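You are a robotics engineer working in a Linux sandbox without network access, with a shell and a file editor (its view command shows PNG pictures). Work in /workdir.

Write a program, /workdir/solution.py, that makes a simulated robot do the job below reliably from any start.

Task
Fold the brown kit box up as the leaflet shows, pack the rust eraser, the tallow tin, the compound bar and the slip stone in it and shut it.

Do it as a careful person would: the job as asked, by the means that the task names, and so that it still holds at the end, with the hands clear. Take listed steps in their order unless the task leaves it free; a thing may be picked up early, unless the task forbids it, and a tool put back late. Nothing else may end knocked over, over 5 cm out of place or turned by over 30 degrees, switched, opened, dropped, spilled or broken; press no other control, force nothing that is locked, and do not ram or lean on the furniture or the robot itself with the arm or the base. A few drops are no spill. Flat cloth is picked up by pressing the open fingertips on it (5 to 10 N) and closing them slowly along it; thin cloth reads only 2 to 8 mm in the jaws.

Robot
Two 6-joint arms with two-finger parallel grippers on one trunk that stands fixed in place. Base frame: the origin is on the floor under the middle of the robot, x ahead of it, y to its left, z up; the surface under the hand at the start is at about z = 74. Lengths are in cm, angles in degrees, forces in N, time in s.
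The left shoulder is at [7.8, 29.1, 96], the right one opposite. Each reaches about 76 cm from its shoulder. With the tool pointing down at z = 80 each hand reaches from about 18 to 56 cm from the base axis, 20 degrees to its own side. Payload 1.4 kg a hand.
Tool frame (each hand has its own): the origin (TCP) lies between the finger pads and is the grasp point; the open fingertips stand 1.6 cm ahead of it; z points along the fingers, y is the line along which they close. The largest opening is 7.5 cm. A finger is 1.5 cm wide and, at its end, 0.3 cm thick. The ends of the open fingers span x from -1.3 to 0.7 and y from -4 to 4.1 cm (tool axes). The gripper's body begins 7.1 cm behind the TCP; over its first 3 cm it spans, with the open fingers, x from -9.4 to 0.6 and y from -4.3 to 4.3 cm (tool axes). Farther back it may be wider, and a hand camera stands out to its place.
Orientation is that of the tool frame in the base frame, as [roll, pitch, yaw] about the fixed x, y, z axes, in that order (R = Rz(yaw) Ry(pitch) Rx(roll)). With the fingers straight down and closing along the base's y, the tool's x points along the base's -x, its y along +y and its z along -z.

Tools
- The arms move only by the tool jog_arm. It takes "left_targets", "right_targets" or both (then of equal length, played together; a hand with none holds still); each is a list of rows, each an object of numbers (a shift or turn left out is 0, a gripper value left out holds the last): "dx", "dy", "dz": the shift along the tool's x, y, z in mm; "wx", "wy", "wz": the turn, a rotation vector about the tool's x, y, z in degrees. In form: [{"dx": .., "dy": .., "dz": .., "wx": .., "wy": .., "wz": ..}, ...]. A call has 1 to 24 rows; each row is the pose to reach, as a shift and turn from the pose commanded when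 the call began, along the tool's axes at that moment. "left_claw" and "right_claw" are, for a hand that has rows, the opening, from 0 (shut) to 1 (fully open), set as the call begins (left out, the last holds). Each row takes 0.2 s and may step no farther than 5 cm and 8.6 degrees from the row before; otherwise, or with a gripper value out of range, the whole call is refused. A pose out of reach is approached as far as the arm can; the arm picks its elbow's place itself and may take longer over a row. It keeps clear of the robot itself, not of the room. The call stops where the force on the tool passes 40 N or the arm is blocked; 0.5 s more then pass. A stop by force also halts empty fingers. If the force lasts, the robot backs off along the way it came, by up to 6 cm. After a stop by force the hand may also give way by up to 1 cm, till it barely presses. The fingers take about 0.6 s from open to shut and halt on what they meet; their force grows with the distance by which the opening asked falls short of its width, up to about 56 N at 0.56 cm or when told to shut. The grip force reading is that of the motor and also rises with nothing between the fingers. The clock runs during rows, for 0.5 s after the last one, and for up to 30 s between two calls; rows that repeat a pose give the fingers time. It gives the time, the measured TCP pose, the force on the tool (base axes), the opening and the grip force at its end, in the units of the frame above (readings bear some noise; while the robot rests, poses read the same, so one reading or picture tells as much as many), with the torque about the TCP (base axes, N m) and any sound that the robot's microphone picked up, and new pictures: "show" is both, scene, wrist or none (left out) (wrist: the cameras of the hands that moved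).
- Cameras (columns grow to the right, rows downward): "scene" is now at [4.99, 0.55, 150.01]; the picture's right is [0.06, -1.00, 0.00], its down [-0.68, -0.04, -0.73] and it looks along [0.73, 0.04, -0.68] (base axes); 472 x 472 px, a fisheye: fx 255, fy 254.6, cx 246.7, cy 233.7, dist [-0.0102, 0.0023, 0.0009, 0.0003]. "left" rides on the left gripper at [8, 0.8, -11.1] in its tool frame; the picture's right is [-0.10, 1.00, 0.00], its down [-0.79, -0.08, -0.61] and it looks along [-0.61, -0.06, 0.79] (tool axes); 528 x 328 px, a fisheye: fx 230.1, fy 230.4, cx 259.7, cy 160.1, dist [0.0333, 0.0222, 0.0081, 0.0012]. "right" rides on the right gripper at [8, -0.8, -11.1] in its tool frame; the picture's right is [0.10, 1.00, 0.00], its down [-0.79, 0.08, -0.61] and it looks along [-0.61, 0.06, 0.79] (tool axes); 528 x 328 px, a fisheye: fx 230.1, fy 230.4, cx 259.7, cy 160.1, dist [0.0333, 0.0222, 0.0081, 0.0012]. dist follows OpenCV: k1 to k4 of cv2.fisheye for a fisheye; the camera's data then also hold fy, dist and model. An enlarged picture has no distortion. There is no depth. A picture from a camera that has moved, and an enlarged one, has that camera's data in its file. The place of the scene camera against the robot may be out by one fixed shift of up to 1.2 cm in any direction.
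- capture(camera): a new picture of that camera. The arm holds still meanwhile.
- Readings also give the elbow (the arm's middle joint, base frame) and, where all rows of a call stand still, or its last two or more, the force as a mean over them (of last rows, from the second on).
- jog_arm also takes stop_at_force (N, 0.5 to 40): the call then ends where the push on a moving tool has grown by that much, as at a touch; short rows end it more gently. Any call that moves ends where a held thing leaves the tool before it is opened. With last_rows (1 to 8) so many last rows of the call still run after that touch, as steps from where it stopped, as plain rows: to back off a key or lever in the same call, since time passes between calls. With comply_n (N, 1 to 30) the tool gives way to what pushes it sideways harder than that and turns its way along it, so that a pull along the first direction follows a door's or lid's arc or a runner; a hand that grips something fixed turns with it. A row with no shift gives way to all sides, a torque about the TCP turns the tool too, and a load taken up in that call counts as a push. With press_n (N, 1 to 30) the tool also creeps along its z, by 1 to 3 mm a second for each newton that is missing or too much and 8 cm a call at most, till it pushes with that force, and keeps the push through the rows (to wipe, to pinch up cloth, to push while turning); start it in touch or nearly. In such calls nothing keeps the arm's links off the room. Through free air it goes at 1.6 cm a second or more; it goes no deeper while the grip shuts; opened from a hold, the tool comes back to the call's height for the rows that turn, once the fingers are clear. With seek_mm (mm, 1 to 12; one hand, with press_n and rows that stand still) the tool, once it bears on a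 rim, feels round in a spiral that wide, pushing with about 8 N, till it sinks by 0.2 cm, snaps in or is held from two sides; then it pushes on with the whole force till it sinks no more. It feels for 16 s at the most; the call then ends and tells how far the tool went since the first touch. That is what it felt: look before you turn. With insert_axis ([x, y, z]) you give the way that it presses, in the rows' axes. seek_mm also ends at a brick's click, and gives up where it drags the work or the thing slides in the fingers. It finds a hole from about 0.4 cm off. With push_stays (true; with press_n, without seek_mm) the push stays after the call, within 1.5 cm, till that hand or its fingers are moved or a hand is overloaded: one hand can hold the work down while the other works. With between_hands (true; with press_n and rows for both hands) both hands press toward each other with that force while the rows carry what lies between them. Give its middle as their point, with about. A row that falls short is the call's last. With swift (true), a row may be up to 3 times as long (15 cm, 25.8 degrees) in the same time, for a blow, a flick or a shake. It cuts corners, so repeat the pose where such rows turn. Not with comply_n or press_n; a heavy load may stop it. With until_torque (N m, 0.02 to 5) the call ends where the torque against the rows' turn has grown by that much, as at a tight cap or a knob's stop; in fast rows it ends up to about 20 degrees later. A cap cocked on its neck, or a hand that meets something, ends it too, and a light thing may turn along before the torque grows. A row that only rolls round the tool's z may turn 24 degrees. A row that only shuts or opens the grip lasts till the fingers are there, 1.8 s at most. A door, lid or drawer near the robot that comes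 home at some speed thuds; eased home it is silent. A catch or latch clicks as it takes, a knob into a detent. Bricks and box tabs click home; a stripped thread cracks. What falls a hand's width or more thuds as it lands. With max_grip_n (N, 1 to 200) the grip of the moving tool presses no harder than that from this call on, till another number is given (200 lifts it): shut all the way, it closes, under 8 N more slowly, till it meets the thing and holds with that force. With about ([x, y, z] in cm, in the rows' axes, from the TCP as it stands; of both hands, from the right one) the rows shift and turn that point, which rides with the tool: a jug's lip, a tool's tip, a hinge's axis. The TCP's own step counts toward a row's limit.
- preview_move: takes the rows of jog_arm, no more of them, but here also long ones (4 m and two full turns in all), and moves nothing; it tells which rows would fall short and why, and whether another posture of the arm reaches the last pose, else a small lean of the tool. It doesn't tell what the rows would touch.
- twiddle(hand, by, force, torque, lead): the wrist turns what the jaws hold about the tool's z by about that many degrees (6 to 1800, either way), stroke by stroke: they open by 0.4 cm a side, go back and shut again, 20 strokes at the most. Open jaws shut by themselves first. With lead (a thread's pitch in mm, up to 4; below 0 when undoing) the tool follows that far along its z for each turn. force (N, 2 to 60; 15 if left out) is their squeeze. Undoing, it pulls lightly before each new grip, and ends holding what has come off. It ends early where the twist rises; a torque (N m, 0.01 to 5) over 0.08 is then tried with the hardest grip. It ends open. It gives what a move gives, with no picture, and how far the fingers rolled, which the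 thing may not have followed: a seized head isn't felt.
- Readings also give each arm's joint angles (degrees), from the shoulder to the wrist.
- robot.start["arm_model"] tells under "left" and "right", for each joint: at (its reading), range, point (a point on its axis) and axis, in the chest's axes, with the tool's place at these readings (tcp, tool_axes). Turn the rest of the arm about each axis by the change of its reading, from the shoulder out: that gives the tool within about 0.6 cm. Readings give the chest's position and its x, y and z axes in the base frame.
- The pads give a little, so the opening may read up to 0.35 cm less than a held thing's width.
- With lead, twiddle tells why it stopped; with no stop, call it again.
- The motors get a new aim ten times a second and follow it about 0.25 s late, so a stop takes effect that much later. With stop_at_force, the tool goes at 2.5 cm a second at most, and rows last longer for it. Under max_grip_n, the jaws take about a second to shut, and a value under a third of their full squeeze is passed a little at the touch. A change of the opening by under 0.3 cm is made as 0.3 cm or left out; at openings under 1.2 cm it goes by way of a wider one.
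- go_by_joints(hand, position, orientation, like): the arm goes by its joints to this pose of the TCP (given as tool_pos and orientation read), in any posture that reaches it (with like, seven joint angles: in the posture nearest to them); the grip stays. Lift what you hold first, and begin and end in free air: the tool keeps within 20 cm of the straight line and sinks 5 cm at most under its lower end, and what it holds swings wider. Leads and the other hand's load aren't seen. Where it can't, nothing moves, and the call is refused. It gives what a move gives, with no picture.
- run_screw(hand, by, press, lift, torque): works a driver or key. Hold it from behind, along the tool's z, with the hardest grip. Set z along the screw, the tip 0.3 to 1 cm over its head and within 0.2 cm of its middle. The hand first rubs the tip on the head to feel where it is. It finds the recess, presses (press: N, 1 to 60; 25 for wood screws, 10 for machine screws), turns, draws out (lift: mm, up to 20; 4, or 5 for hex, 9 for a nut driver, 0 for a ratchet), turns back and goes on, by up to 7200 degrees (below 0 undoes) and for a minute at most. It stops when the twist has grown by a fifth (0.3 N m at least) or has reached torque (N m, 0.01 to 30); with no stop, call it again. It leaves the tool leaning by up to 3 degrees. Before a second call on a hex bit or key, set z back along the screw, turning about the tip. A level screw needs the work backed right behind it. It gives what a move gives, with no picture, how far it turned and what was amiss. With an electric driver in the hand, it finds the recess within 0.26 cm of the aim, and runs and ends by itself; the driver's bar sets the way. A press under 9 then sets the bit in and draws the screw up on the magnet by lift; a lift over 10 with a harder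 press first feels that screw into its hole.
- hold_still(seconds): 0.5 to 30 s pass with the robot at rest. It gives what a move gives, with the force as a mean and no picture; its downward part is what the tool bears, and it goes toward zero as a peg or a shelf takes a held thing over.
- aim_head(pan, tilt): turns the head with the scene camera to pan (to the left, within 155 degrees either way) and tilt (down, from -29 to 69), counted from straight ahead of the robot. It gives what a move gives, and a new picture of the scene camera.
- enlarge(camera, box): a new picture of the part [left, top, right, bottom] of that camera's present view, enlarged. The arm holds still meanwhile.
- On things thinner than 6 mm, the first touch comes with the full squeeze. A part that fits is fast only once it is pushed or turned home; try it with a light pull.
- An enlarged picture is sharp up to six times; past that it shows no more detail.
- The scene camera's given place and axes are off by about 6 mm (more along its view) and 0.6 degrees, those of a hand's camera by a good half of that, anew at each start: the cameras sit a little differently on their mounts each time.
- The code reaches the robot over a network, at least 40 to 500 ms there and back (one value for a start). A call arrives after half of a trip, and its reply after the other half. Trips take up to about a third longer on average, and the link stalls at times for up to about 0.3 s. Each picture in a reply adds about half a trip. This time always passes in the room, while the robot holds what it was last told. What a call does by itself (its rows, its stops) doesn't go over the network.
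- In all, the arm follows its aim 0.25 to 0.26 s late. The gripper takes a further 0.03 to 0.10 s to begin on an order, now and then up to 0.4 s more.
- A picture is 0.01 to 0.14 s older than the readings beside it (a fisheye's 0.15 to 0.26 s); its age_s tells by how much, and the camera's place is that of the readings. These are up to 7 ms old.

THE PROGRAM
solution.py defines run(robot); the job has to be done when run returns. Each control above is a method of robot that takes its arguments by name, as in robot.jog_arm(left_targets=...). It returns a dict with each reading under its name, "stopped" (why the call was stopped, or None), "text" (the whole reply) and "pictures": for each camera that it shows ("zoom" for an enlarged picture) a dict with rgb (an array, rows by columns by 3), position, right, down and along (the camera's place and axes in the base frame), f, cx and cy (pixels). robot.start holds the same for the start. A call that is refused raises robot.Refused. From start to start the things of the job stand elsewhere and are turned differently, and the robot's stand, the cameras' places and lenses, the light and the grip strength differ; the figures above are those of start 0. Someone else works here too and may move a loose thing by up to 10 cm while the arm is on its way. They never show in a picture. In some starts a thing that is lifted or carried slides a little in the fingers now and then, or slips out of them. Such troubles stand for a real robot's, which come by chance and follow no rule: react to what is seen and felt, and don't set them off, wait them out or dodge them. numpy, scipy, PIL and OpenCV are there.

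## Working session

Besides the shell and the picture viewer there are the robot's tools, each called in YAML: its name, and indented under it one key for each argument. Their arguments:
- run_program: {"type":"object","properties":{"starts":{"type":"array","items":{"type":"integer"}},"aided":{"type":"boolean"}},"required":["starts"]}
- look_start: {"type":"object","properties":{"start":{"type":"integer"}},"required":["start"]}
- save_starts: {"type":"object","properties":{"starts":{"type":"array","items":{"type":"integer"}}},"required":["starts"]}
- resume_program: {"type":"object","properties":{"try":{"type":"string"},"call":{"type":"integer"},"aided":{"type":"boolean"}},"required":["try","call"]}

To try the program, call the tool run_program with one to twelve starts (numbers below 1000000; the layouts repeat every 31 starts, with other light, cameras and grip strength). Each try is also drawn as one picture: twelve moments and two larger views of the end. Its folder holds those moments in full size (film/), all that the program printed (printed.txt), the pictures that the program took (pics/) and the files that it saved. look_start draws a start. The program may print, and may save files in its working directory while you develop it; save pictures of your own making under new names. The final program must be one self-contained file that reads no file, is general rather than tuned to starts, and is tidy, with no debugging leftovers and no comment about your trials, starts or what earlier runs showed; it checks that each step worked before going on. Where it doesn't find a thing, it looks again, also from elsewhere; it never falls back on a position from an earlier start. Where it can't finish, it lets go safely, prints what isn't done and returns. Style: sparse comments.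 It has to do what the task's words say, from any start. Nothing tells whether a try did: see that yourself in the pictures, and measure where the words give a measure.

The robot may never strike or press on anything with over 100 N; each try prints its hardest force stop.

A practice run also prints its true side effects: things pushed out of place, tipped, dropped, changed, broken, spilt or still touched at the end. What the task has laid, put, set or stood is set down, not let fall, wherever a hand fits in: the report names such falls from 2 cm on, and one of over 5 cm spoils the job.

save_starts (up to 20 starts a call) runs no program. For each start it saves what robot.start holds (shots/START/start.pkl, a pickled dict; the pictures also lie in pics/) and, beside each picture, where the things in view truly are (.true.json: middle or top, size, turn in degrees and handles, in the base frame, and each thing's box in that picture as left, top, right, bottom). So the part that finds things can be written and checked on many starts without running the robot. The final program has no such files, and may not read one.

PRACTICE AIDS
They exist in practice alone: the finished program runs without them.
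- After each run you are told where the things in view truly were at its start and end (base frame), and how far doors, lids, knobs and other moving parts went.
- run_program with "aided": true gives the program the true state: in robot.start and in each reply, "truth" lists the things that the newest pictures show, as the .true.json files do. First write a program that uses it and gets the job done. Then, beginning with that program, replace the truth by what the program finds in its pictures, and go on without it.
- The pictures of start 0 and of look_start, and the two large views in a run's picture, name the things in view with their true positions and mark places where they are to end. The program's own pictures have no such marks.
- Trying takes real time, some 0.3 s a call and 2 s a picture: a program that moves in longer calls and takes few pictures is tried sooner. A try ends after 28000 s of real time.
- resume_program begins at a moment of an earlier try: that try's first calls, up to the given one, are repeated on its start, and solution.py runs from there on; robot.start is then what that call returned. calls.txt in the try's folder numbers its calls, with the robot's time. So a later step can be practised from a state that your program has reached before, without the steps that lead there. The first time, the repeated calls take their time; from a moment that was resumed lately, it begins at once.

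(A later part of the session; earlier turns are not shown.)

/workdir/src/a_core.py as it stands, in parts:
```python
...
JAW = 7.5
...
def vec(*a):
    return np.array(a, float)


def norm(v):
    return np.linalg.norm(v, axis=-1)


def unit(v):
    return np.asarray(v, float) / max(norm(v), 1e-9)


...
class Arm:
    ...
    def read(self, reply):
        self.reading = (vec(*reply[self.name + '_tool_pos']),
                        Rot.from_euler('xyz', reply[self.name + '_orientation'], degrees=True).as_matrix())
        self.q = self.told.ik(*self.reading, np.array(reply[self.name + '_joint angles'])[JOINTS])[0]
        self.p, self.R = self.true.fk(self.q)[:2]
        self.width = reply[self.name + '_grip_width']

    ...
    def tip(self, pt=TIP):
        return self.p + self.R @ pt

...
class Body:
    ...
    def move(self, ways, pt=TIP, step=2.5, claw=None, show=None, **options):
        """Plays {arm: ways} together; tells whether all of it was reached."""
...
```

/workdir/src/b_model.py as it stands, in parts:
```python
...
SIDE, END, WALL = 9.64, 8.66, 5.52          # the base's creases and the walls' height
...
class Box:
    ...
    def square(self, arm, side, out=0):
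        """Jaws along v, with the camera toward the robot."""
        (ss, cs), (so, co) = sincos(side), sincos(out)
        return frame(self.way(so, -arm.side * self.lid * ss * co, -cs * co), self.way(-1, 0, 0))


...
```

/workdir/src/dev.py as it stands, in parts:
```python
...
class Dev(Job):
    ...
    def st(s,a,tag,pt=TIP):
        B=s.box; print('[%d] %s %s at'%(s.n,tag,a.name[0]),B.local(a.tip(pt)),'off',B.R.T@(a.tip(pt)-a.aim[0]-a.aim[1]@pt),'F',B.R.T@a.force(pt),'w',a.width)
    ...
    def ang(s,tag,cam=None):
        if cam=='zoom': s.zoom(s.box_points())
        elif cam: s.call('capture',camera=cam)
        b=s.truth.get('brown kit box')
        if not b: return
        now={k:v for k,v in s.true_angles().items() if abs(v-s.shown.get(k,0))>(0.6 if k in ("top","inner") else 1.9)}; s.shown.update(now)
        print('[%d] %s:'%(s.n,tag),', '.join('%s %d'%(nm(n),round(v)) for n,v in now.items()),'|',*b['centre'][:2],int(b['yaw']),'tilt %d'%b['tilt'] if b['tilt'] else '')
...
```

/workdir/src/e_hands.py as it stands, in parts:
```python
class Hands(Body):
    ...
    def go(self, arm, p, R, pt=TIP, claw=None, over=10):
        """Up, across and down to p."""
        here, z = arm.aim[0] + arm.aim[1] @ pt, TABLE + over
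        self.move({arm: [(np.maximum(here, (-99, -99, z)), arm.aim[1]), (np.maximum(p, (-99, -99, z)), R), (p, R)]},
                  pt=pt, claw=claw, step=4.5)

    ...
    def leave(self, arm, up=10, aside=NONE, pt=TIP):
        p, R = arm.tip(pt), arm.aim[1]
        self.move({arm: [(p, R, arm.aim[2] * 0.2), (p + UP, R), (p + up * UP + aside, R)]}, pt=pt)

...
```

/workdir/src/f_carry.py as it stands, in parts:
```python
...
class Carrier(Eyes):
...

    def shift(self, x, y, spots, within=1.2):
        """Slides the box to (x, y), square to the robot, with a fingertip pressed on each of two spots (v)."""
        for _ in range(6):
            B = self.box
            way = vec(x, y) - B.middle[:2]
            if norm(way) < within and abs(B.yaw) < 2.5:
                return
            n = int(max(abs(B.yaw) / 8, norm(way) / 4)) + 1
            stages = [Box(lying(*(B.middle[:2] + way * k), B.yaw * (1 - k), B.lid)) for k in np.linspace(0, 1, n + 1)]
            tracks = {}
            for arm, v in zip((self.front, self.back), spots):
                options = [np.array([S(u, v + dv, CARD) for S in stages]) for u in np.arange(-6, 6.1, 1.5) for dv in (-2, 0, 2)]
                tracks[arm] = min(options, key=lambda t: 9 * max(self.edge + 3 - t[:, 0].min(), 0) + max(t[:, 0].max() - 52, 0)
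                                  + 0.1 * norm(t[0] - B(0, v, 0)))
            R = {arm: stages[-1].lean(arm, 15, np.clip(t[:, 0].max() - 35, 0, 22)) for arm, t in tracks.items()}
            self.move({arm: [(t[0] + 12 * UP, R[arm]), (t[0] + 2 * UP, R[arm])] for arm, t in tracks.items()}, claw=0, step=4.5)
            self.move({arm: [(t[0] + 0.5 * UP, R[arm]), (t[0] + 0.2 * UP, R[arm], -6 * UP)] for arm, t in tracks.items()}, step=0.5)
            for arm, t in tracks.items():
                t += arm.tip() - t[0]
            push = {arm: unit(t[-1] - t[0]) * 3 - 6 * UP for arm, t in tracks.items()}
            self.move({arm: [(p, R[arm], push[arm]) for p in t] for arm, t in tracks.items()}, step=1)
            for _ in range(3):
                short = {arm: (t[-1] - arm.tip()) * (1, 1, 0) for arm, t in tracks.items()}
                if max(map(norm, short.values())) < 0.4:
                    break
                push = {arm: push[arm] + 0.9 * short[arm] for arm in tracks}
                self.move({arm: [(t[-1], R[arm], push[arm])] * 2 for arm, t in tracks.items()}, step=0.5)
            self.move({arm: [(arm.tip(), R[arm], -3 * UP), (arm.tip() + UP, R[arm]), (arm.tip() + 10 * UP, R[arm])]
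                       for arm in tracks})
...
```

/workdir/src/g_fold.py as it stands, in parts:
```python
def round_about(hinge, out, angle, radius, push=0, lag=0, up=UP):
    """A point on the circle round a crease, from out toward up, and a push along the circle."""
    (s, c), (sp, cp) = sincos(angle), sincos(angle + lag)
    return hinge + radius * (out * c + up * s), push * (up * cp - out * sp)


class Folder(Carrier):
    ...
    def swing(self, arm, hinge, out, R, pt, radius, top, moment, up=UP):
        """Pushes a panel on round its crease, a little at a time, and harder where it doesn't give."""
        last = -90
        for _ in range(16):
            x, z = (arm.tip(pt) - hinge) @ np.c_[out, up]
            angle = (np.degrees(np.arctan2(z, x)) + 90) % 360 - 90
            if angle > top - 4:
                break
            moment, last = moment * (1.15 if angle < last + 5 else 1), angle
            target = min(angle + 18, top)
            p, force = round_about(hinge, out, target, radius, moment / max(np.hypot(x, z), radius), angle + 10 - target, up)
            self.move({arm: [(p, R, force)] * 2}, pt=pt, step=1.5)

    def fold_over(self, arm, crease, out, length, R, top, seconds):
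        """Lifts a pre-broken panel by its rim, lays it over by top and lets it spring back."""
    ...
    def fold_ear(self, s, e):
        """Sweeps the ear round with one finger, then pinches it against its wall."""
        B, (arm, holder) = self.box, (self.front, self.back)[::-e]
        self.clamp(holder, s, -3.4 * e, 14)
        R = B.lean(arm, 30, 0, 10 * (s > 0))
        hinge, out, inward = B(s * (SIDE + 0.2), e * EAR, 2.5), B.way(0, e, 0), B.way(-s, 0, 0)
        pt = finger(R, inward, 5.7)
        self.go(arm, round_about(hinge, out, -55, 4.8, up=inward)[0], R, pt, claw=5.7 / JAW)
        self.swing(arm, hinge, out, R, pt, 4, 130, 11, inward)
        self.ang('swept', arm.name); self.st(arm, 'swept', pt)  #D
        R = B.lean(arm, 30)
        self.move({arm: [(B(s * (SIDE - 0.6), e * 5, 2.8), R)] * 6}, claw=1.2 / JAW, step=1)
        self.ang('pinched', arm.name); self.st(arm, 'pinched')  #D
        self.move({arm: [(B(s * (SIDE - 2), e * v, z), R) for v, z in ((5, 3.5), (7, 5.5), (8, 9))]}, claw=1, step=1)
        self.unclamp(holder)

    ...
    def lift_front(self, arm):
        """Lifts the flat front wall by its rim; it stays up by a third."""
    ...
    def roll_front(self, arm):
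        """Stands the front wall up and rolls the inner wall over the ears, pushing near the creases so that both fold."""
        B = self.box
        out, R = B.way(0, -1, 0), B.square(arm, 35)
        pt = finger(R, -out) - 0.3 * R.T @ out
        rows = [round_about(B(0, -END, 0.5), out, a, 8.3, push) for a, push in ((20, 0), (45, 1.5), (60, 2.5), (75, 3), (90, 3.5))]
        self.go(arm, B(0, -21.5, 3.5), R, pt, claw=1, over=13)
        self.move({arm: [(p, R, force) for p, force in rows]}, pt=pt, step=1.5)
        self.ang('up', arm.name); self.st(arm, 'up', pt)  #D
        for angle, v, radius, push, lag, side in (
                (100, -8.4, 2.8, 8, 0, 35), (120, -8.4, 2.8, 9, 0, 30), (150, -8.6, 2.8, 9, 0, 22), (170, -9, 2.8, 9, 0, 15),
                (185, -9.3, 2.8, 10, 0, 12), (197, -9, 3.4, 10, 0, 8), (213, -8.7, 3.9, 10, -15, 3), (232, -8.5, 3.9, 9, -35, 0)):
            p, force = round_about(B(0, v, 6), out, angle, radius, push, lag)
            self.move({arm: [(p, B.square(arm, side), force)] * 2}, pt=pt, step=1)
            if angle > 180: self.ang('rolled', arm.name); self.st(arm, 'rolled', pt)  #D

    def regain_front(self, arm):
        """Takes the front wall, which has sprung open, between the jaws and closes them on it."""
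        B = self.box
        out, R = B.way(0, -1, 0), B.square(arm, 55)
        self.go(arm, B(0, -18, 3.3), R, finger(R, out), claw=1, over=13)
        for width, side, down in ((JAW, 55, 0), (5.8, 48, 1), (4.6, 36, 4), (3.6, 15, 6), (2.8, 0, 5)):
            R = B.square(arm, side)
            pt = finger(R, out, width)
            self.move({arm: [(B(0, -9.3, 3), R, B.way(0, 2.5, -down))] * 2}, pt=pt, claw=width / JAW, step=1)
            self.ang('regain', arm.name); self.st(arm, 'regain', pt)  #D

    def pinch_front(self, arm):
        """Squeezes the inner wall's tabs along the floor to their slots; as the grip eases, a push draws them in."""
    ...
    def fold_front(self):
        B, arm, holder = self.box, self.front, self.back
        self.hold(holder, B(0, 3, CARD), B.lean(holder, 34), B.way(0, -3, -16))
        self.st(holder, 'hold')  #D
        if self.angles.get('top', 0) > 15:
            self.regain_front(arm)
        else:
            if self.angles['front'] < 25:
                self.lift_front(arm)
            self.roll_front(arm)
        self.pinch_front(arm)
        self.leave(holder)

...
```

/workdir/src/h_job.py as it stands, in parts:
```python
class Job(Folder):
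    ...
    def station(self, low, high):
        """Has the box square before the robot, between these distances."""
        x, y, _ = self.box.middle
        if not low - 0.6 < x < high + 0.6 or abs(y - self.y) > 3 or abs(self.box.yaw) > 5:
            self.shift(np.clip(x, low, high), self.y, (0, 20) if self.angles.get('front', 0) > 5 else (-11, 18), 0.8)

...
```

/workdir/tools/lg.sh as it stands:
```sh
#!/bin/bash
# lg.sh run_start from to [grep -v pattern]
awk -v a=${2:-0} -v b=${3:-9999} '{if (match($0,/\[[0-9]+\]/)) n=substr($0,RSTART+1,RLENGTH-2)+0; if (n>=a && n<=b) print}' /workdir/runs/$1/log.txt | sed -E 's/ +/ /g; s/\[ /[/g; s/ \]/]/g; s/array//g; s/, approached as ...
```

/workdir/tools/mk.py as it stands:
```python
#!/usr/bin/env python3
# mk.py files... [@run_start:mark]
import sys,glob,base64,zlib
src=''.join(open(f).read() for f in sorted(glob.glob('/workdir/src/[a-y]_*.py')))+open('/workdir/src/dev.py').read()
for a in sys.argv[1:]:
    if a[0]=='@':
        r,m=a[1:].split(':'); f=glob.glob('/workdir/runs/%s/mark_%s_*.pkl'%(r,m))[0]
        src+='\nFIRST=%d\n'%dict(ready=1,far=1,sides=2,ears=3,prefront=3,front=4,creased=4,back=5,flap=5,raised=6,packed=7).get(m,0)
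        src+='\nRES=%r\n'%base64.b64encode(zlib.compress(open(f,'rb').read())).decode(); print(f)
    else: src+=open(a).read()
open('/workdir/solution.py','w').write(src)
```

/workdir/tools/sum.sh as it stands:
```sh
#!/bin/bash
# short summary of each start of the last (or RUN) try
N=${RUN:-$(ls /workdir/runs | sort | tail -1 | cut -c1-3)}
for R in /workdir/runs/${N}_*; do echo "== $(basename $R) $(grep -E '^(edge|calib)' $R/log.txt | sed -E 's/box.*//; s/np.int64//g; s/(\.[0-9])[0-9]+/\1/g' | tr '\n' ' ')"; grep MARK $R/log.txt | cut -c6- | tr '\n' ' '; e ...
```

```bash
cd /workdir; cat > tools/sub.py <<'E'
def sub(p,*pairs):
    p='/workdir/src/'+p; s=open(p).read()
    for a,b in pairs:
        assert s.count(a)==1,(p,a,s.count(a))
        s=s.replace(a,b)
    open(p,'w').write(s)
E
python3 - <<'E'
exec(open('tools/sub.py').read())
sub('g_fold.py',
("""        last = -90
        for _ in range(16):""","""        last, most = -90, 4 * moment
        for _ in range(18):"""),
("moment, last = moment * (1.15 if angle < last + 5 else 1), angle","moment, last = min(moment * (1.15 if angle < last + 5 else 1), most), angle"),
("""            self.move({arm: [(p, R, force)] * 2}, pt=pt, step=1.5)

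    def fold_over""","""            if not self.move({arm: [(p, R, force)] * 2}, pt=pt, step=1.5) and self.reply['stopped']:
                break

    def fold_over"""),
("""        self.go(arm, round_about(hinge, out, -55, 4.8, up=inward)[0], R, pt, claw=5.7 / JAW)
""","""        self.go(arm, round_about(hinge, out, -68, 5, up=inward)[0], R, claw=0)
        self.st(arm, 'ear'); self.ang('ear', 'scene')  #D
        self.move({arm: [(round_about(hinge, out, -20, 4.5, up=inward)[0], R)] * 2}, pt=pt, claw=5.7 / JAW, step=1.5)
"""),
("""        rows = [round_about(B(0, -END, 0.5), out, a, 8.3, push) for a, push in ((20, 0), (45, 1.5), (60, 2.5), (75, 3), (90, 3.5))]
        self.go(arm, B(0, -21.5, 3.5), R, pt, claw=1, over=13)
        self.move({arm: [(p, R, force) for p, force in rows]}, pt=pt, step=1.5)
""","""        low = [(B(0, v, z), B.square(arm, 27)) for v, z in ((-21.5, 7), (-21.5, 4.1), (-16.2, 4.1))]
        rows = [round_about(B(0, -END, 0.5), out, a, 8.3, push) for a, push in ((45, 1.5), (60, 2.5), (75, 3), (90, 3.5))]
        self.go(arm, *low[0], pt, claw=1, over=13)
        if not self.move({arm: low + [(p, R, force) for p, force in rows]}, pt=pt, step=1.2):
            self.leave(arm, aside=3 * out)
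            return False
"""),
("""            if angle > 180: self.ang('rolled', arm.name); self.st(arm, 'rolled', pt)  #D
""","""            if angle > 220: self.ang('rolled', arm.name); self.st(arm, 'rolled', pt)  #D
        return True
"""),
("""            self.ang('regain', arm.name); self.st(arm, 'regain', pt)  #D
""","""        self.ang('regain', arm.name); self.st(arm, 'regain', pt)  #D
        return True
"""),
("""        if self.angles.get('top', 0) > 15:
            self.regain_front(arm)
        else:
            if self.angles['front'] < 25:
                self.lift_front(arm)
            self.roll_front(arm)
        self.pinch_front(arm)
""","""        sprung = self.angles.get('top', 0) > 15
        if not sprung and self.angles['front'] < 28:
            self.lift_front(arm)
        if sprung:
            self.regain_front(arm)
        if sprung or self.roll_front(arm):
            self.pinch_front(arm)
"""),
("""self.st(arm, 'regain', pt)  #D
        return True
""","""self.st(arm, 'regain', pt)  #D
"""))
sub('f_carry.py',
("""        for _ in range(6):
            B = self.box
            way = vec(x, y) - B.middle[:2]
            if norm(way) < within and abs(B.yaw) < 2.5:""","""        for attempt in range(6):
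            B = self.box
            way = vec(x, y) - B.middle[:2]
            if norm(way) < within + 0.15 * attempt and abs(B.yaw) < 2.5 + 0.6 * attempt:"""),
("""                t += arm.tip() - t[0]
""","""                t += arm.tip() - t[0]
                t[-1] += 0.35 * unit(t[-1] - t[0])      # the links give by about that
"""),
("def shift(self, x, y, spots, within=1.2):","def shift(self, x, y, spots, within=0.8):"))
sub('h_job.py',("else (-11, 18), 0.8)","else (-11, 18))"))
E
python3 tools/mk.py
```

```text
(no output)
```

run_program:
  starts: [26,9,12,10,28,17]
  aided: true

```text
start 26: the program ran to its end; ended at 1236 s after 577 calls; force stops 0; side effects: none; picture: runs/071_start26/film.png
truly, at the start (base frame, cm): brown kit box middle [37.5, -7.8, 74.1], turned -32.0 degrees; rust eraser middle [41.1, 34.7, 75.0], turned 1.0 degrees; brown kit box inside top [37.6, -7.7, 74.3], turned -32.0 degrees; tallow tin middle [31.9, -45.1, 75.0], turned -99.0 degrees; compound bar middle [29.2, 34.5, 75.0], turned 48.0 degrees; slip stone middle [43.5, -35.4, 74.9], turned 177.0 degrees; brown kit box wall top middle [29.8, -20.2, 74.1], turned to -0.0 degrees (shut 90.0, open 0.0); brown kit box inner wall middle [28.2, -22.7, 74.1], turned to -0.0 degrees (shut 90.0, open 0.0); brown kit box front wall middle [31.5, -17.5, 74.1], turned to -0.0 degrees (shut 90.0, open 0.0); brown kit box right front ear middle [42.1, -23.9, 74.1], turned to -0.0 degrees (shut 90.0, open 0.0); brown kit box left front ear middle [21.0, -10.8, 74.1], turned to -0.0 degrees (shut 90.0, open 0.0); brown kit box right side middle [48.0, -14.4, 74.1], turned to 0.0 degrees (shut 90.0, open 0.0); brown kit box left side middle [26.9, -1.3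, 74.1], turned to 0.0 degrees (shut 90.0, open 0.0); brown kit box back wall middle [43.5, 1.9, 74.1], turned to -0.0 degrees (shut 90.0, open 0.0); brown kit box right back ear middle [54.0, -4.8, 74.1], turned to 0.0 degrees (shut 90.0, open 0.0); post cap middle [26.5, 70.0, 74.8], turned -90.0 degrees
truly, at the end (base frame, cm): brown kit box middle [41.8, -5.7, 74.1], turned -4.0 degrees; brown kit box wall top middle [41.2, -14.1, 79.7], turned to 79.8 degrees (shut 90.0, open 0.0); brown kit box front wall middle [41.2, -14.4, 76.9], turned to 89.6 degrees (shut 90.0, open 0.0); brown kit box inner wall middle [41.2, -13.7, 77.1], turned to 99.4 degrees (shut 90.0, open 0.0); brown kit box lid flap middle [41.3, -13.2, 76.7], turned to 85.4 degrees (shut 90.0, open 0.0); brown kit box left side middle [32.1, -5.1, 76.9], turned to 89.7 degrees (shut 90.0, open 0.0); brown kit box left lid wing middle [32.9, -4.7, 77.2], turned to 98.1 degrees (shut 90.0, open 0.0); brown kit box lid middle [41.8, -5.0, 79.3], turned to 94.4 degrees (shut 90.0, open 0.0); brown kit box left back ear middle [35.6, 3.0, 76.9], turned to 89.9 degrees (shut 90.0, open 0.0); brown kit box back wall middle [42.4, 3.0, 76.9], turned to 87.9 degrees (shut 90.0, open 0.0); brown kit box right lid wing middle [50.7, -5.9, 77.2], turned to 98.7 degrees (shut 90.0, open 0.0); brown kit box right side middle [51.4, -6.4, 76.9], turned to 89.7 degrees (shut 90.0, open 0.0)
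truly, parts that move: brown kit box wall top turns from 90 (shut) to 0 (open) degrees: -0 at the start, -0 to 92.5 on the way, 79.8 at the end; brown kit box inner wall turns from 90 (shut) to 0 (open) degrees: -0 at the start, -0 to 108.5 on the way, 99.4 at the end; brown kit box front wall turns from 90 (shut) to 0 (open) degrees: -0 at the start, -0 to 90.5 on the way, 89.6 at the end; brown kit box right front ear turns from 90 (shut) to 0 (open) degrees: -0 at the start, -28.1 to 162.6 on the way, 89.6 at the end; brown kit box left front ear turns from 90 (shut) to 0 (open) degrees: -0 at the start, -27.7 to 167.2 on the way, 89.6 at the end; brown kit box right side turns from 90 (shut) to 0 (open) degrees: 0 at the start, 0 to 147 on the way, 89.7 at the end; brown kit box left side turns from 90 (shut) to 0 (open) degrees: 0 at the start, 0 to 146.2 on the way, 89.7 at the end; brown kit box back wall turns from 90 (shut) to 0 (open) degrees: -0 at the start, -4.1 to 90.5 on the way, 87.9 at the end

start 9: the program ran to its end; ended at 636 s after 268 calls; force stops 0; side effects: none; picture: runs/071_start9/film.png
truly, at the start (base frame, cm): brown kit box middle [31.7, -7.1, 74.1], turned 14.0 degrees; rust eraser middle [46.3, 31.1, 75.0], turned -13.0 degrees; brown kit box inside top [31.6, -6.9, 74.3], turned 14.0 degrees; tallow tin middle [32.1, -34.6, 75.0], turned -33.0 degrees; compound bar middle [27.8, 35.5, 75.0], turned 81.0 degrees; slip stone middle [59.2, -34.8, 74.9], turned -169.0 degrees; brown kit box inner wall middle [35.8, -24.1, 74.1], turned to -0.0 degrees (shut 90.0, open 0.0); brown kit box wall top middle [35.1, -21.2, 74.1], turned to -0.0 degrees (shut 90.0, open 0.0); brown kit box front wall middle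 [34.4, -18.2, 74.1], turned to -0.0 degrees (shut 90.0, open 0.0); brown kit box right front ear middle [46.4, -15.1, 74.1], turned to -0.0 degrees (shut 90.0, open 0.0); brown kit box left front ear middle [22.3, -21.0, 74.1], turned to -0.0 degrees (shut 90.0, open 0.0); brown kit box lid middle [26.4, 14.6, 74.1], turned to -0.0 degrees (shut 90.0, open 0.0); brown kit box back wall middle [29.0, 4.0, 74.1], turned to -0.0 degrees (shut 90.0, open 0.0); brown kit box left lid wing middle [15.3, 12.3, 74.1], turned to 0.0 degrees (shut 90.0, open 0.0); brown kit box left back ear middle [17.0, 0.9, 74.1], turned to 0.0 degrees (shut 90.0, open 0.0); brown kit box right side middle [43.7, -4.1, 74.1], turned to 0.0 degrees (shut 90.0, open 0.0)
truly, at the end (base frame, cm): brown kit box middle [38.0, -5.2, 74.1], turned 1.0 degrees; rust eraser middle [46.1, 39.7, 75.0], turned 15.0 degrees; brown kit box inside top [38.0, -5.1, 74.3], turned 1.0 degrees; tallow tin middle [32.1, -34.6, 75.0], turned -33.0 degrees; compound bar middle [30.5, 40.2, 75.0], turned 22.0 degrees; slip stone middle [59.2, -34.8, 74.9], turned -169.0 degrees; brown kit box inner wall middle [38.3, -22.8, 74.2], turned to -0.0 degrees (shut 90.0, open 0.0); brown kit box lid flap middle [37.6, 27.5, 74.2], turned to 0.2 degrees (shut 90.0, open 0.0); brown kit box wall top middle [38.3, -19.7, 74.2], turned to 0.2 degrees (shut 90.0, open 0.0); brown kit box left front ear middle [25.8, -16.7, 74.2], turned to 0.0 degrees (shut 90.0, open 0.0); brown kit box front wall middle [38.2, -16.7, 74.1], turned to -0.0 degrees (shut 90.0, open 0.0); brown kit box left lid wing middle [26.4, 17.3, 74.2], turned to 0.1 degrees (shut 90.0, open 0.0); brown kit box lid middle [37.7, 17.1, 74.1], turned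 to -0.0 degrees (shut 90.0, open 0.0); brown kit box right front ear middle [50.6, -16.3, 74.2], turned to 0.0 degrees (shut 90.0, open 0.0); brown kit box right lid wing middle [49.0, 17.6, 74.2], turned to 0.3 degrees (shut 90.0, open 0.0); brown kit box left side middle [25.6, -5.4, 74.2], turned to 0.1 degrees (shut 90.0, open 0.0)
truly, parts that move: brown kit box inner wall turns from 90 (shut) to 0 (open) degrees: -0 at the start, -0 to -0 on the way, -0 at the end; brown kit box wall top turns from 90 (shut) to 0 (open) degrees: -0 at the start, -0 to 0.3 on the way, 0.2 at the end; brown kit box front wall turns from 90 (shut) to 0 (open) degrees: -0 at the start, -0.1 to 0.1 on the way, -0 at the end; brown kit box right front ear turns from 90 (shut) to 0 (open) degrees: -0 at the start, -0 to -0 on the way, 0 at the end; brown kit box left front ear turns from 90 (shut) to 0 (open) degrees: -0 at the start, -0 to -0 on the way, 0 at the end; brown kit box lid turns from 90 (shut) to 0 (open) degrees: -0 at the start, -0.1 to -0 on the way, -0 at the end; brown kit box back wall turns from 90 (shut) to 0 (open) degrees: -0 at the start, -0 to 0.1 on the way, 0 at the end; brown kit box left lid wing turns from 90 (shut) to 0 (open) degrees: 0 at the start, 0 to 0.2 on the way, 0.1 at the end

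start 12: the program ran to its end; ended at 878 s after 474 calls; force stops 1, the hardest at 40 N; side effects: none; picture: runs/071_start12/film.png
truly, at the start (base frame, cm): brown kit box middle [51.8, 4.2, 74.2], turned 171.0 degrees; rust eraser middle [36.6, 40.9, 75.0], turned 73.0 degrees; brown kit box inside top [51.8, 4.0, 74.3], turned 171.0 degrees; tallow tin middle [55.4, -41.4, 75.0], turned -77.0 degrees; compound bar middle [34.0, 24.1, 75.0], turned 109.0 degrees; slip stone middle [44.2, -34.2, 74.9], turned 109.0 degrees; brown kit box right lid wing middle [37.0, -16.3, 74.2], turned to -0.0 degrees (shut 90.0, open 0.0); brown kit box right back ear middle [37.8, -4.9, 74.2], turned to -0.0 degrees (shut 90.0, open 0.0); brown kit box lid middle [48.2, -17.8, 74.2], turned to 0.1 degrees (shut 90.0, open 0.0); brown kit box back wall middle [50.0, -7.1, 74.2], turned to -0.1 degrees (shut 90.0, open 0.0); brown kit box right side middle [39.6, 6.2, 74.2], turned to -0.0 degrees (shut 90.0, open 0.0); brown kit box lid flap middle [46.5, -28.1, 74.1], turned to -0.0 degrees (shut 90.0, open 0.0); brown kit box right front ear middle [41.4, 17.3, 74.2], turned to 0.0 degrees (shut 90.0, open 0.0); brown kit box left lid wing middle [59.3, -20.0, 74.2], turned to -0.0 degrees (shut 90.0, open 0.0); brown kit box left back ear middle [62.2, -8.9, 74.2], turned to -0.0 degrees (shut 90.0, open 0.0); brown kit box front wall middle [53.7, 15.5, 74.2], turned to 0.0 degrees (shut 90.0, open 0.0)
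truly, at the end (base frame, cm): brown kit box middle [43.0, 7.1, 74.1], turned 178.0 degrees; rust eraser middle [36.6, 40.9, 75.0], turned 73.0 degrees; brown kit box inside top [43.0, 6.9, 74.3], turned 178.0 degrees; tallow tin middle [55.4, -41.4, 75.0], turned -77.0 degrees; compound bar middle [45.7, 31.6, 75.0], turned -169.0 degrees; slip stone middle [44.1, -39.9, 74.9], turned 165.0 degrees; brown kit box lid flap middle [41.6, -25.6, 74.2], turned to 0.2 degrees (shut 90.0, open 0.0); brown kit box wall top middle [43.5, 19.2, 78.8], turned to 28.8 degrees (shut 90.0, open 0.0); brown kit box inner wall middle [43.4, 16.9, 80.5], turned to 69.6 degrees (shut 90.0, open 0.0); brown kit box right front ear middle [36.8, 15.7, 76.8], turned to 89.5 degrees (shut 90.0, open 0.0); brown kit box right lid wing middle [30.7, -15.1, 74.2], turned to 0.9 degrees (shut 90.0, open 0.0); brown kit box front wall middle [43.5, 17.5, 76.3], turned to 52.0 degrees (shut 90.0, open 0.0); brown kit box lid middle [42.1, -15.2, 74.1], turned to 0.0 degrees (shut 90.0, open 0.0); brown kit box left front ear middle [50.1, 15.2, 77.0], turned to 89.1 degrees (shut 90.0, open 0.0); brown kit box right side middle [33.5, 7.5, 76.9], turned to 91.5 degrees (shut 90.0, open 0.0); brown kit box left lid wing middle [53.4, -16.0, 74.2], turned to 0.8 degrees (shut 90.0, open 0.0)
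truly, parts that move: brown kit box right lid wing turns from 90 (shut) to 0 (open) degrees: -0 at the start, -0 to 1.4 on the way, 0.9 at the end; brown kit box right back ear turns from 90 (shut) to 0 (open) degrees: -0 at the start, -63.4 to 168.3 on the way, 91 at the end; brown kit box lid turns from 90 (shut) to 0 (open) degrees: 0.1 at the start, -0.1 to 5 on the way, 0 at the end; brown kit box back wall turns from 90 (shut) to 0 (open) degrees: -0.1 at the start, -2.3 to 12.4 on the way, -0 at the end; brown kit box right side turns from 90 (shut) to 0 (open) degrees: -0 at the start, -0.1 to 156.4 on the way, 91.5 at the end; brown kit box lid flap turns from 90 (shut) to 0 (open) degrees: -0 at the start, -0 to 0.3 on the way, 0.2 at the end; brown kit box right front ear turns from 90 (shut) to 0 (open) degrees: 0 at the start, -63.4 to 167.3 on the way, 89.5 at the end; brown kit box left lid wing turns from 90 (shut) to 0 (open) degrees: -0 at the start, -0 to 4.4 on the way, 0.8 at the end

start 10: the program ran to its end; ended at 1144 s after 550 calls; force stops 0; side effects: none; picture: runs/071_start10/film.png
truly, at the start (base frame, cm): brown kit box middle [50.1, -3.7, 74.2], turned 10.0 degrees; rust eraser middle [68.5, 35.0, 75.0], turned 155.0 degrees; brown kit box inside top [50.1, -3.5, 74.3], turned 10.0 degrees; tallow tin middle [33.9, -31.1, 75.0], turned 26.0 degrees; compound bar middle [36.1, 32.2, 75.0], turned -115.0 degrees; slip stone middle [49.2, -29.0, 74.9], turned 53.0 degrees; brown kit box left front ear middle [39.8, -16.9, 74.2], turned to 0.0 degrees (shut 90.0, open 0.0); brown kit box left lid wing middle [35.1, 16.7, 74.2], turned to -0.0 degrees (shut 90.0, open 0.0); brown kit box left back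 ear middle [36.0, 5.3, 74.2], turned to -0.0 degrees (shut 90.0, open 0.0); brown kit box left side middle [37.9, -5.8, 74.2], turned to -0.0 degrees (shut 90.0, open 0.0); brown kit box front wall middle [52.0, -15.0, 74.2], turned to 0.0 degrees (shut 90.0, open 0.0); brown kit box wall top middle [52.6, -18.0, 74.2], turned to -0.0 degrees (shut 90.0, open 0.0); brown kit box inner wall middle [53.1, -21.0, 74.2], turned to 0.0 degrees (shut 90.0, open 0.0); brown kit box lid middle [46.4, 18.3, 74.2], turned to 0.1 degrees (shut 90.0, open 0.0); brown kit box back wall middle [48.2, 7.6, 74.2], turned to -0.1 degrees (shut 90.0, open 0.0); brown kit box lid flap middle [44.6, 28.6, 74.1], turned to -0.0 degrees (shut 90.0, open 0.0)
truly, at the end (base frame, cm): brown kit box middle [39.8, -6.1, 74.1], turned -1.0 degrees; brown kit box wall top middle [39.6, -14.5, 79.7], turned to 79.7 degrees (shut 90.0, open 0.0); brown kit box front wall middle [39.6, -14.8, 76.9], turned to 89.6 degrees (shut 90.0, open 0.0); brown kit box inner wall middle [39.6, -14.1, 77.1], turned to 99.4 degrees (shut 90.0, open 0.0); brown kit box lid flap middle [39.6, -13.6, 76.7], turned to 85.6 degrees (shut 90.0, open 0.0); brown kit box left side middle [30.1, -5.9, 76.9], turned to 89.7 degrees (shut 90.0, open 0.0); brown kit box left lid wing middle [30.7, -5.5, 77.2], turned to 93.0 degrees (shut 90.0, open 0.0); brown kit box lid middle [39.8, -5.4, 79.3], turned to 94.3 degrees (shut 90.0, open 0.0); brown kit box left back ear middle [33.3, 2.3, 76.9], turned to 90.1 degrees (shut 90.0, open 0.0); brown kit box back wall middle [40.0, 2.6, 76.9], turned to 88.0 degrees (shut 90.0, open 0.0); brown kit box right lid wing middle [48.9, -5.9, 77.2], turned to 93.4 degrees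 (shut 90.0, open 0.0); brown kit box right side middle [49.5, -6.4, 76.9], turned to 89.7 degrees (shut 90.0, open 0.0)
truly, parts that move: brown kit box left front ear turns from 90 (shut) to 0 (open) degrees: 0 at the start, -44.4 to 166.9 on the way, 89.6 at the end; brown kit box left lid wing turns from 90 (shut) to 0 (open) degrees: -0 at the start, -0 to 164.4 on the way, 93 at the end; brown kit box left back ear turns from 90 (shut) to 0 (open) degrees: -0 at the start, -44.4 to 167.5 on the way, 90.1 at the end; brown kit box left side turns from 90 (shut) to 0 (open) degrees: -0 at the start, -0.1 to 150.9 on the way, 89.7 at the end; brown kit box front wall turns from 90 (shut) to 0 (open) degrees: 0 at the start, 0 to 90.5 on the way, 89.6 at the end; brown kit box wall top turns from 90 (shut) to 0 (open) degrees: -0 at the start, -0 to 92.6 on the way, 79.7 at the end; brown kit box inner wall turns from 90 (shut) to 0 (open) degrees: 0 at the start, 0 to 110.6 on the way, 99.4 at the end; brown kit box lid turns from 90 (shut) to 0 (open) degrees: 0.1 at the start, -0.5 to 94.3 on the way, 94.3 at the end

start 28: the program ran to its end; ended at 1140 s after 586 calls; force stops 0; side effects: none; picture: runs/071_start28/film.png
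truly, at the start (base frame, cm): brown kit box middle [52.6, -15.2, 74.1], turned 24.0 degrees; rust eraser middle [41.6, 19.1, 75.3], turned 62.0 degrees; brown kit box inside top [52.5, -15.1, 74.3], turned 24.0 degrees; tallow tin middle [49.4, -44.9, 75.0], turned -136.0 degrees; compound bar middle [55.7, 22.3, 75.0], turned -145.0 degrees; slip stone middle [59.7, -44.0, 74.9], turned 101.0 degrees; brown kit box left lid wing middle [32.9, 0.7, 74.2], turned to 0.0 degrees (shut 90.0, open 0.0); brown kit box lid flap middle [39.0, 14.6, 74.1], turned to -0.0 degrees (shut 90.0, open 0.0); brown kit box lid middle [43.3, 5.1, 74.2], turned to 0.0 degrees (shut 90.0, open 0.0); brown kit box left back ear middle [36.6, -10.1, 74.1], turned to 0.0 degrees (shut 90.0, open 0.0); brown kit box back wall middle [47.9, -4.8, 74.1], turned to 0.0 degrees (shut 90.0, open 0.0); brown kit box right lid wing middle [53.5, 10.1, 74.2], turned to 0.0 degrees (shut 90.0, open 0.0); brown kit box right back ear middle [59.2, 0.2, 74.1], turned to 0.0 degrees (shut 90.0, open 0.0); brown kit box left side middle [41.3, -20.4, 74.1], turned to -0.0 degrees (shut 90.0, open 0.0); brown kit box left front ear middle [46.0, -30.6, 74.1], turned to -0.0 degrees (shut 90.0, open 0.0); brown kit box right side middle [63.9, -10.1, 74.1], turned to 0.0 degrees (shut 90.0, open 0.0)
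truly, at the end (base frame, cm): brown kit box middle [42.2, -6.2, 74.1], turned -4.0 degrees; brown kit box wall top middle [41.5, -14.6, 79.7], turned to 78.9 degrees (shut 90.0, open 0.0); brown kit box front wall middle [41.5, -14.9, 76.9], turned to 89.6 degrees (shut 90.0, open 0.0); brown kit box inner wall middle [41.6, -14.2, 77.1], turned to 100.2 degrees (shut 90.0, open 0.0); brown kit box lid flap middle [41.6, -13.7, 76.7], turned to 85.4 degrees (shut 90.0, open 0.0); post cap middle [41.5, 60.0, 74.8], turned -90.0 degrees; post cap middle [46.7, 60.0, 74.8], turned -90.0 degrees; brown kit box left side middle [32.5, -5.5, 76.9], turned to 89.7 degrees (shut 90.0, open 0.0); brown kit box left lid wing middle [33.2, -5.1, 77.2], turned to 94.6 degrees (shut 90.0, open 0.0); brown kit box lid middle [42.2, -5.5, 79.3], turned to 94.4 degrees (shut 90.0, open 0.0); post cap middle [51.9, 60.0, 74.8], turned -90.0 degrees; brown kit box left back ear middle [36.1, 2.6, 76.9], turned to 89.9 degrees (shut 90.0, open 0.0); brown kit box right lid wing middle [51.2, -6.5, 77.2], turned to 96.3 degrees (shut 90.0, open 0.0); brown kit box right side middle [51.8, -7.0, 76.9], turned to 89.7 degrees (shut 90.0, open 0.0); brown kit box back wall middle [42.8, 2.5, 76.9], turned to 87.9 degrees (shut 90.0, open 0.0); post cap middle [57.1, 60.0, 74.8], turned -90.0 degrees
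truly, parts that move: brown kit box left lid wing turns from 90 (shut) to 0 (open) degrees: 0 at the start, 0 to 164.8 on the way, 94.6 at the end; brown kit box lid flap turns from 90 (shut) to 0 (open) degrees: -0 at the start, -0 to 124.9 on the way, 85.4 at the end; brown kit box lid turns from 90 (shut) to 0 (open) degrees: 0 at the start, -1 to 94.4 on the way, 94.4 at the end; brown kit box left back ear turns from 90 (shut) to 0 (open) degrees: 0 at the start, -72 to 167.4 on the way, 89.9 at the end; brown kit box back wall turns from 90 (shut) to 0 (open) degrees: 0 at the start, -4.5 to 90.5 on the way, 87.9 at the end; brown kit box right lid wing turns from 90 (shut) to 0 (open) degrees: 0 at the start, 0 to 170.5 on the way, 96.3 at the end; brown kit box right back ear turns from 90 (shut) to 0 (open) degrees: 0 at the start, -25.2 to 164 on the way, 90 at the end; brown kit box left side turns from 90 (shut) to 0 (open) degrees: -0 at the start, -2.5 to 159 on the way, 89.7 at the end

start 17: the program ran to its end; ended at 159 s after 80 calls; force stops 0; side effects: none; picture: runs/071_start17/film.png
truly, at the start (base frame, cm): brown kit box middle [34.8, -7.3, 74.1], turned -23.0 degrees; rust eraser middle [26.0, 37.6, 75.0], turned 39.0 degrees; brown kit box inside top [34.8, -7.1, 74.3], turned -23.0 degrees; tallow tin middle [27.3, -38.6, 75.0], turned -131.0 degrees; compound bar middle [29.9, 24.7, 75.2], turned 160.0 degrees; slip stone middle [46.6, -40.8, 74.9], turned -89.0 degrees; brown kit box right front ear middle [41.9, -22.4, 74.1], turned to 0.0 degrees (shut 90.0, open 0.0); brown kit box wall top middle [29.2, -20.7, 74.1], turned to 0.0 degrees (shut 90.0, open 0.0); brown kit box front wall middle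 [30.4, -17.8, 74.1], turned to -0.0 degrees (shut 90.0, open 0.0); brown kit box inner wall middle [28.0, -23.5, 74.1], turned to 0.0 degrees (shut 90.0, open 0.0); brown kit box left back ear middle [27.6, 7.9, 74.1], turned to 0.0 degrees (shut 90.0, open 0.0); brown kit box right side middle [46.2, -12.0, 74.1], turned to -0.0 degrees (shut 90.0, open 0.0); brown kit box left side middle [23.3, -2.5, 74.1], turned to -0.0 degrees (shut 90.0, open 0.0); brown kit box left lid wing middle [33.0, 18.0, 74.1], turned to -0.0 degrees (shut 90.0, open 0.0); brown kit box left front ear middle [19.0, -12.9, 74.1], turned to -0.0 degrees (shut 90.0, open 0.0); brown kit box back wall middle [39.1, 3.3, 74.1], turned to 0.0 degrees (shut 90.0, open 0.0)
truly, at the end (base frame, cm): brown kit box middle [37.8, -4.8, 74.2], turned -8.0 degrees; rust eraser middle [26.0, 37.6, 75.0], turned 39.0 degrees; brown kit box inside top [37.8, -4.6, 74.3], turned -8.0 degrees; tallow tin middle [27.3, -38.6, 75.0], turned -131.0 degrees; compound bar middle [35.7, 39.6, 75.0], turned -162.0 degrees; slip stone middle [46.6, -40.8, 74.9], turned -89.0 degrees; brown kit box inner wall middle [35.3, -22.1, 74.2], turned to 0.0 degrees (shut 90.0, open 0.0); brown kit box lid flap middle [42.4, 27.7, 74.2], turned to 0.2 degrees (shut 90.0, open 0.0); brown kit box wall top middle [35.7, -19.1, 74.2], turned to 0.1 degrees (shut 90.0, open 0.0); brown kit box left lid wing middle [29.8, 19.3, 74.2], turned to 0.1 degrees (shut 90.0, open 0.0); brown kit box front wall middle [36.2, -16.1, 74.2], turned to -0.0 degrees (shut 90.0, open 0.0); brown kit box left front ear middle [23.9, -14.2, 74.2], turned to 0.0 degrees (shut 90.0, open 0.0); brown kit box lid middle [40.9, 17.3, 74.1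], turned to 0.0 degrees (shut 90.0, open 0.0); brown kit box right front ear middle [48.5, -17.7, 74.2], turned to 0.0 degrees (shut 90.0, open 0.0); post cap middle [36.9, 65.0, 74.8], turned -90.0 degrees; post cap middle [42.1, 65.0, 74.8], turned -90.0 degrees
truly, parts that move: brown kit box right front ear turns from 90 (shut) to 0 (open) degrees: 0 at the start, 0 to 0 on the way, 0 at the end; brown kit box wall top turns from 90 (shut) to 0 (open) degrees: 0 at the start, 0 to 0.1 on the way, 0.1 at the end; brown kit box front wall turns from 90 (shut) to 0 (open) degrees: -0 at the start, -0 to -0 on the way, -0 at the end; brown kit box inner wall turns from 90 (shut) to 0 (open) degrees: 0 at the start, 0 to 0 on the way, 0 at the end; brown kit box left back ear turns from 90 (shut) to 0 (open) degrees: 0 at the start, 0 to 0 on the way, 0 at the end; brown kit box right side turns from 90 (shut) to 0 (open) degrees: -0 at the start, -0 to -0 on the way, 0 at the end; brown kit box left side turns from 90 (shut) to 0 (open) degrees: -0 at the start, -0 to -0 on the way, 0 at the end; brown kit box left lid wing turns from 90 (shut) to 0 (open) degrees: -0 at the start, -0 to 0.1 on the way, 0.1 at the end
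```

```bash
cd /workdir; tools/sum.sh 5; tools/lg.sh 071_start17 1 80 | head -24; tools/lg.sh 071_start9 1 100 | head -30
```

```text
== 071_start10 edge 27.0 leaflet 76.5  calibration [(7), (6)] 
ready 61 far 116 sides 165 ears 241 prefront 255 front 329 creased 363 back 382 flap 452 raised 466 packed 520 
  SOUND 321 click, click
The box is folded, packed and shut.
== 071_start12 edge 26.0 leaflet 69.0  calibration [(7), (7)] 
ready 39 far 101 sides 160 ears 242 prefront 256 
  [332] stopped in row 4 (left hand): the held thing left the tool; the commanded pose is now the 
  [369] stopped in row 4 (left hand): the held thing left the tool; the commanded pose is now the 
  [406] stopped in row 4 (left hand): the held thing left the tool; the commanded pose is now the 
  [426] stopped in row 2 (left hand): the force on the tool passed its limit at 40 N (the readings
  [443] stopped in row 4 (left hand): the held thing left the tool; the commanded pose is now the 
== 071_start17 edge 20.0 leaflet 57.5  calibration [(7), (7)] 
ready 28 
Stopped: the box could not be slid into place. Not done: the side walls, the ears, the front wall, the back wall, the wings and th
== 071_start26 edge 18.5 leaflet 64.0  calibration [(6), (7)] 
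ready 28 far 100 sides 143 ears 220 prefront 234 front 306 creased 348 back 367 flap 462 raised 476 packed 547 
  [288] stopped in row 4 (right hand): the held thing left the tool; the commanded pose is now the
  SOUND 298 click, click
The box is folded, packed and shut.
== 071_start28 edge 32.0 leaflet 74.5  calibration [(7), (7)] 
ready 50 far 119 sides 181 ears 272 prefront 286 front 358 creased 395 back 414 flap 488 raised 502 packed 556 
  SOUND 350 click, click
The box is folded, packed and shut.
== 071_start9 edge 20.0 leaflet 57.5  calibration [(4), (5)] 
ready 39 
  [60] stopped in row 3 (left hand): the arm was blocked (hand on something outside); the command
  [73] stopped in row 3 (left hand): the arm was blocked (hand on something outside); the command
  [93] stopped in row 3 (left hand): the arm was blocked (hand on something outside); the command
  [164] stopped in row 3 (left hand): the arm was blocked (hand on something outside); the command
  [186] stopped in row 3 (left hand): the arm was blocked (hand on something outside); the command
[16] look (35.4 -8.1 -23) q=0.97 : | 34.8 -7.3 -23 
[23] above l at [-17.3 43.3 8] off [-0.3 -0.1 0] F [0.1 -0.1 -0.7] w 2.97
[25] down l at [-17 43.5 0.1] off [-0 0.2 0.1] F [-0.1 -0.4 -4.8] w 2.97
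[28] look (35.4 -8.1 -23) q=0.97 : | 34.8 -7.3 -23 
MARK ready 28
[38] look (34.7 -5.4 -21) q=0.97 : | 34.0 -4.6 -21 
[48] look (34.7 -4.9 -20) q=0.97 : | 34.1 -4.0 -20 
[58] look (37.0 -5.4 -16) q=0.99 : | 36.3 -4.6 -16 
[65] look (37.3 -5.4 -12) q=0.99 : | 36.6 -4.6 -12 
[72] look (38.0 -5.9 -10) q=0.99 : | 37.3 -5.0 -10 
[78] look (38.4 -5.6 -8) q=0.99 : | 37.8 -4.8 -8 
Stopped: the box could not be slid into place. Not done: the side walls, the ears, the front wall, the back wall, the wings and the flap, packing, shu
[16] look (32.1 -7.8 13) q=0.85 : | 31.7 -7.1 14 
[23] above l at [9.5 45.8 8.2] off [-0.3 0.5 0.2] F [-0.4 -0.7 -2.6] w 2.94
[25] down l at [9.6 45.4 -0.1] off [-0.3 0.5 -0.1] F [-0.4 -0.8 -4.3] w 2.94
[34] above l at [25 41.8 8.1] off [-0.3 0.3 0.1] F [-0.7 -0.4 -1.8] w 3.82
[36] down l at [25.3 41.8 0.1] off [-0.3 0.5 0.1] F [-1.1 -0.6 -5.5] w 3.82
[39] look (32.1 -7.8 13) q=0.85 : | 31.7 -7.1 14 
MARK ready 39
[48] look (38.5 -5.8 4) q=0.99 : | 38.1 -5.0 5 
[57] look (40.7 -5.8 2) q=0.99 : | 40.3 -5.0 3 
 [60] stopped in row 3 (left hand): the arm was blocked (hand on something outside); the command
[60] hold l at [11.2 2.5 1.2] off [-0 0 0] F [-0 0 -0] w 0.0
[62] down r at [-16.9 1.3 0.5] off [-0.2 -0.3 0] F [0.2 2.1 -6.3] w 7.5
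[63] in r at [-12 1.9 1.4] off [3.1 0.3 0.9] F [2 3.4 -6.2] w 7.5
[65] lift: | 40.6 -5.0 2 
[65] top r at [-2.9 1.6 17.1] off [3.8 -0.3 0.4] F [0.1 0.4 -1.2] w 7.5
[70] look (41.0 -5.8 2) q=0.99 side+=0: | 40.6 -5.0 2 
 [73] stopped in row 3 (left hand): the arm was blocked (hand on something outside); the command
[73] hold l at [11.2 2.4 1.2] off [-0 0 0] F [0 -0 0] w 0.0
[75] down r at [-16.7 1.2 0.5] off [-0 -0.2 0] F [0.1 1.8 -5.9] w 7.5
[76] in r at [-13.5 1.4 0.9] off [1.7 -0 0.4] F [3.5 2.8 -5.9] w 7.5
[78] lift: | 41.4 -5.0 3 
[78] top r at [-4.5 1.1 16.3] off [3.8 -0.3 0.1] F [-0.3 -0.2 0.3] w 7.5
[83] look (41.8 -5.8 3) q=0.99 side+=0: | 41.4 -5.0 3 
[90] look (41.0 -6.1 1) q=0.99 : | 40.6 -5.4 1 
 [93] stopped in row 3 (left hand): the arm was blocked (hand on something outside); the command
[93] hold l at [11 2.7 1.2] off [-0 0 0] F [-0 0 -0] w 0.0
[95] down r at [-16.6 1.4 0.5] off [0 -0.2 0] F [0.2 2.1 -6.2] w 7.45
[96] in r at [-13 1.8 0.6] off [2.2 0.1 0.1] F [1.6 -0.8 1.4] w 7.47
[98] lift: | 44.0 -5.1 3 
[98] top r at [-3.8 1.5 16.1] off [3.9 -0.3 0.3] F [-0.3 0.1 -0.6] w 7.47
```

```bash
cd /workdir; ls runs/071_start9/pics | grep png | head -50 | tr '\n' ' '; sed -n '58,62p' runs/071_start9/calls.txt; ls runs/071_start9/film; sed -n '/^def calibrate/,$p' src/c_see.py
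```

```text
000_left.png 000_right.png 000_scene.png 002_scene.png 003_zoom.png 004_zoom.png 005_zoom.png 006_zoom.png 009_left.png 009_right.png 010_left.png 010_right.png 011_left.png 011_right.png 013_left.png 013_right.png 014_left.png 014_right.png 016_left.png 016_right.png 017_left.png 017_right.png 020_zoom.png 022_left.png 037_left.png 051_zoom.png 063_zoom.png 075_zoom.png 085_scene.png 091_zoom.png 101_scene.png 107_zoom.png 115_zoom.png 125_scene.png 130_zoom.png 131_zoom.png 142_zoom.png 152_zoom.png 161_right.png 163_right.png 169_zoom.png 178_right.png 180_right.png 186_zoom.png 196_zoom.png 205_scene.png 210_zoom.png 220_zoom.png 229_scene.png 234_zoom.png 58 131.1 s jog_arm
59 133.7 s jog_arm
60 135.6 s jog_arm
61 140.2 s jog_arm
62 142.5 s jog_arm
00_0s.png
01_44s.png
02_68s.png
03_104s.png
04_134s.png
05_182s.png
06_230s.png
07_311s.png
08_391s.png
09_503s.png
10_566s.png
11_636s.png
def calibrate(arm, shots, blank):
    """Finds the arm's errors and its camera's from shots (joints, reading, picture) of the flat blank."""
    views = [View(picture) for _, _, picture in shots]
    tips, hand = fingertips(views, shots[0][1]), shots[0][1]
    sights = []
    for (q, reading, _), view in zip(shots, views):
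        guess = compose(compose(reading, invert(compose(arm.true.fk(q)[:2], arm.mount))), blank)
        starts = [compose((reading[0] - spin(w) @ reading[0], spin(w)), guess) for w in 4 * np.r_[[NONE], np.eye(3), -np.eye(3)]]
        pose, count = max((align(view, s, {}, np.full(6, 8), (20, 12, 6, 3, 1.5)) for s in starts), key=lambda f: f[1])
        if count > 60:
            sights.append((q, compose(compose(blank, invert(pose)), reading)))
    scale = np.repeat([0.8, 2.5, 1.0, 0.8, 0.4, 0.3], 3)
    lens = hand[1].T @ (views[0].origin - hand[0])

    def model(x):
        x = x * scale
        return arm.told.bent(x), (lens + x[12:15] - spin(x[15:]) @ lens, spin(x[15:]))

    def misses(x):
        chain, mount = model(x)
        out = [x]
        for q, (p, R) in sights:
            c, Rc = compose(chain.fk(q)[:2], mount)
            out += [(c + Rc @ TIP - p - R @ TIP) / 0.12, rotvec(Rc @ R.T) / 0.3]
        t, R = compose(hand, invert(mount))
        return np.concatenate(out + [(views[0].project(t + R @ point) - pixel) / 0.6 for point, pixel in tips])

    fit = least_squares(misses, np.zeros(18), loss='soft_l1', max_nfev=15)
    good = np.abs(fit.fun[18:18 + 6 * len(sights)]).reshape(-1, 6).max(1, initial=0) < 3.5
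    if good.sum() >= 3:
        arm.true, arm.mount = model(fit.x)
    return good.sum()
```

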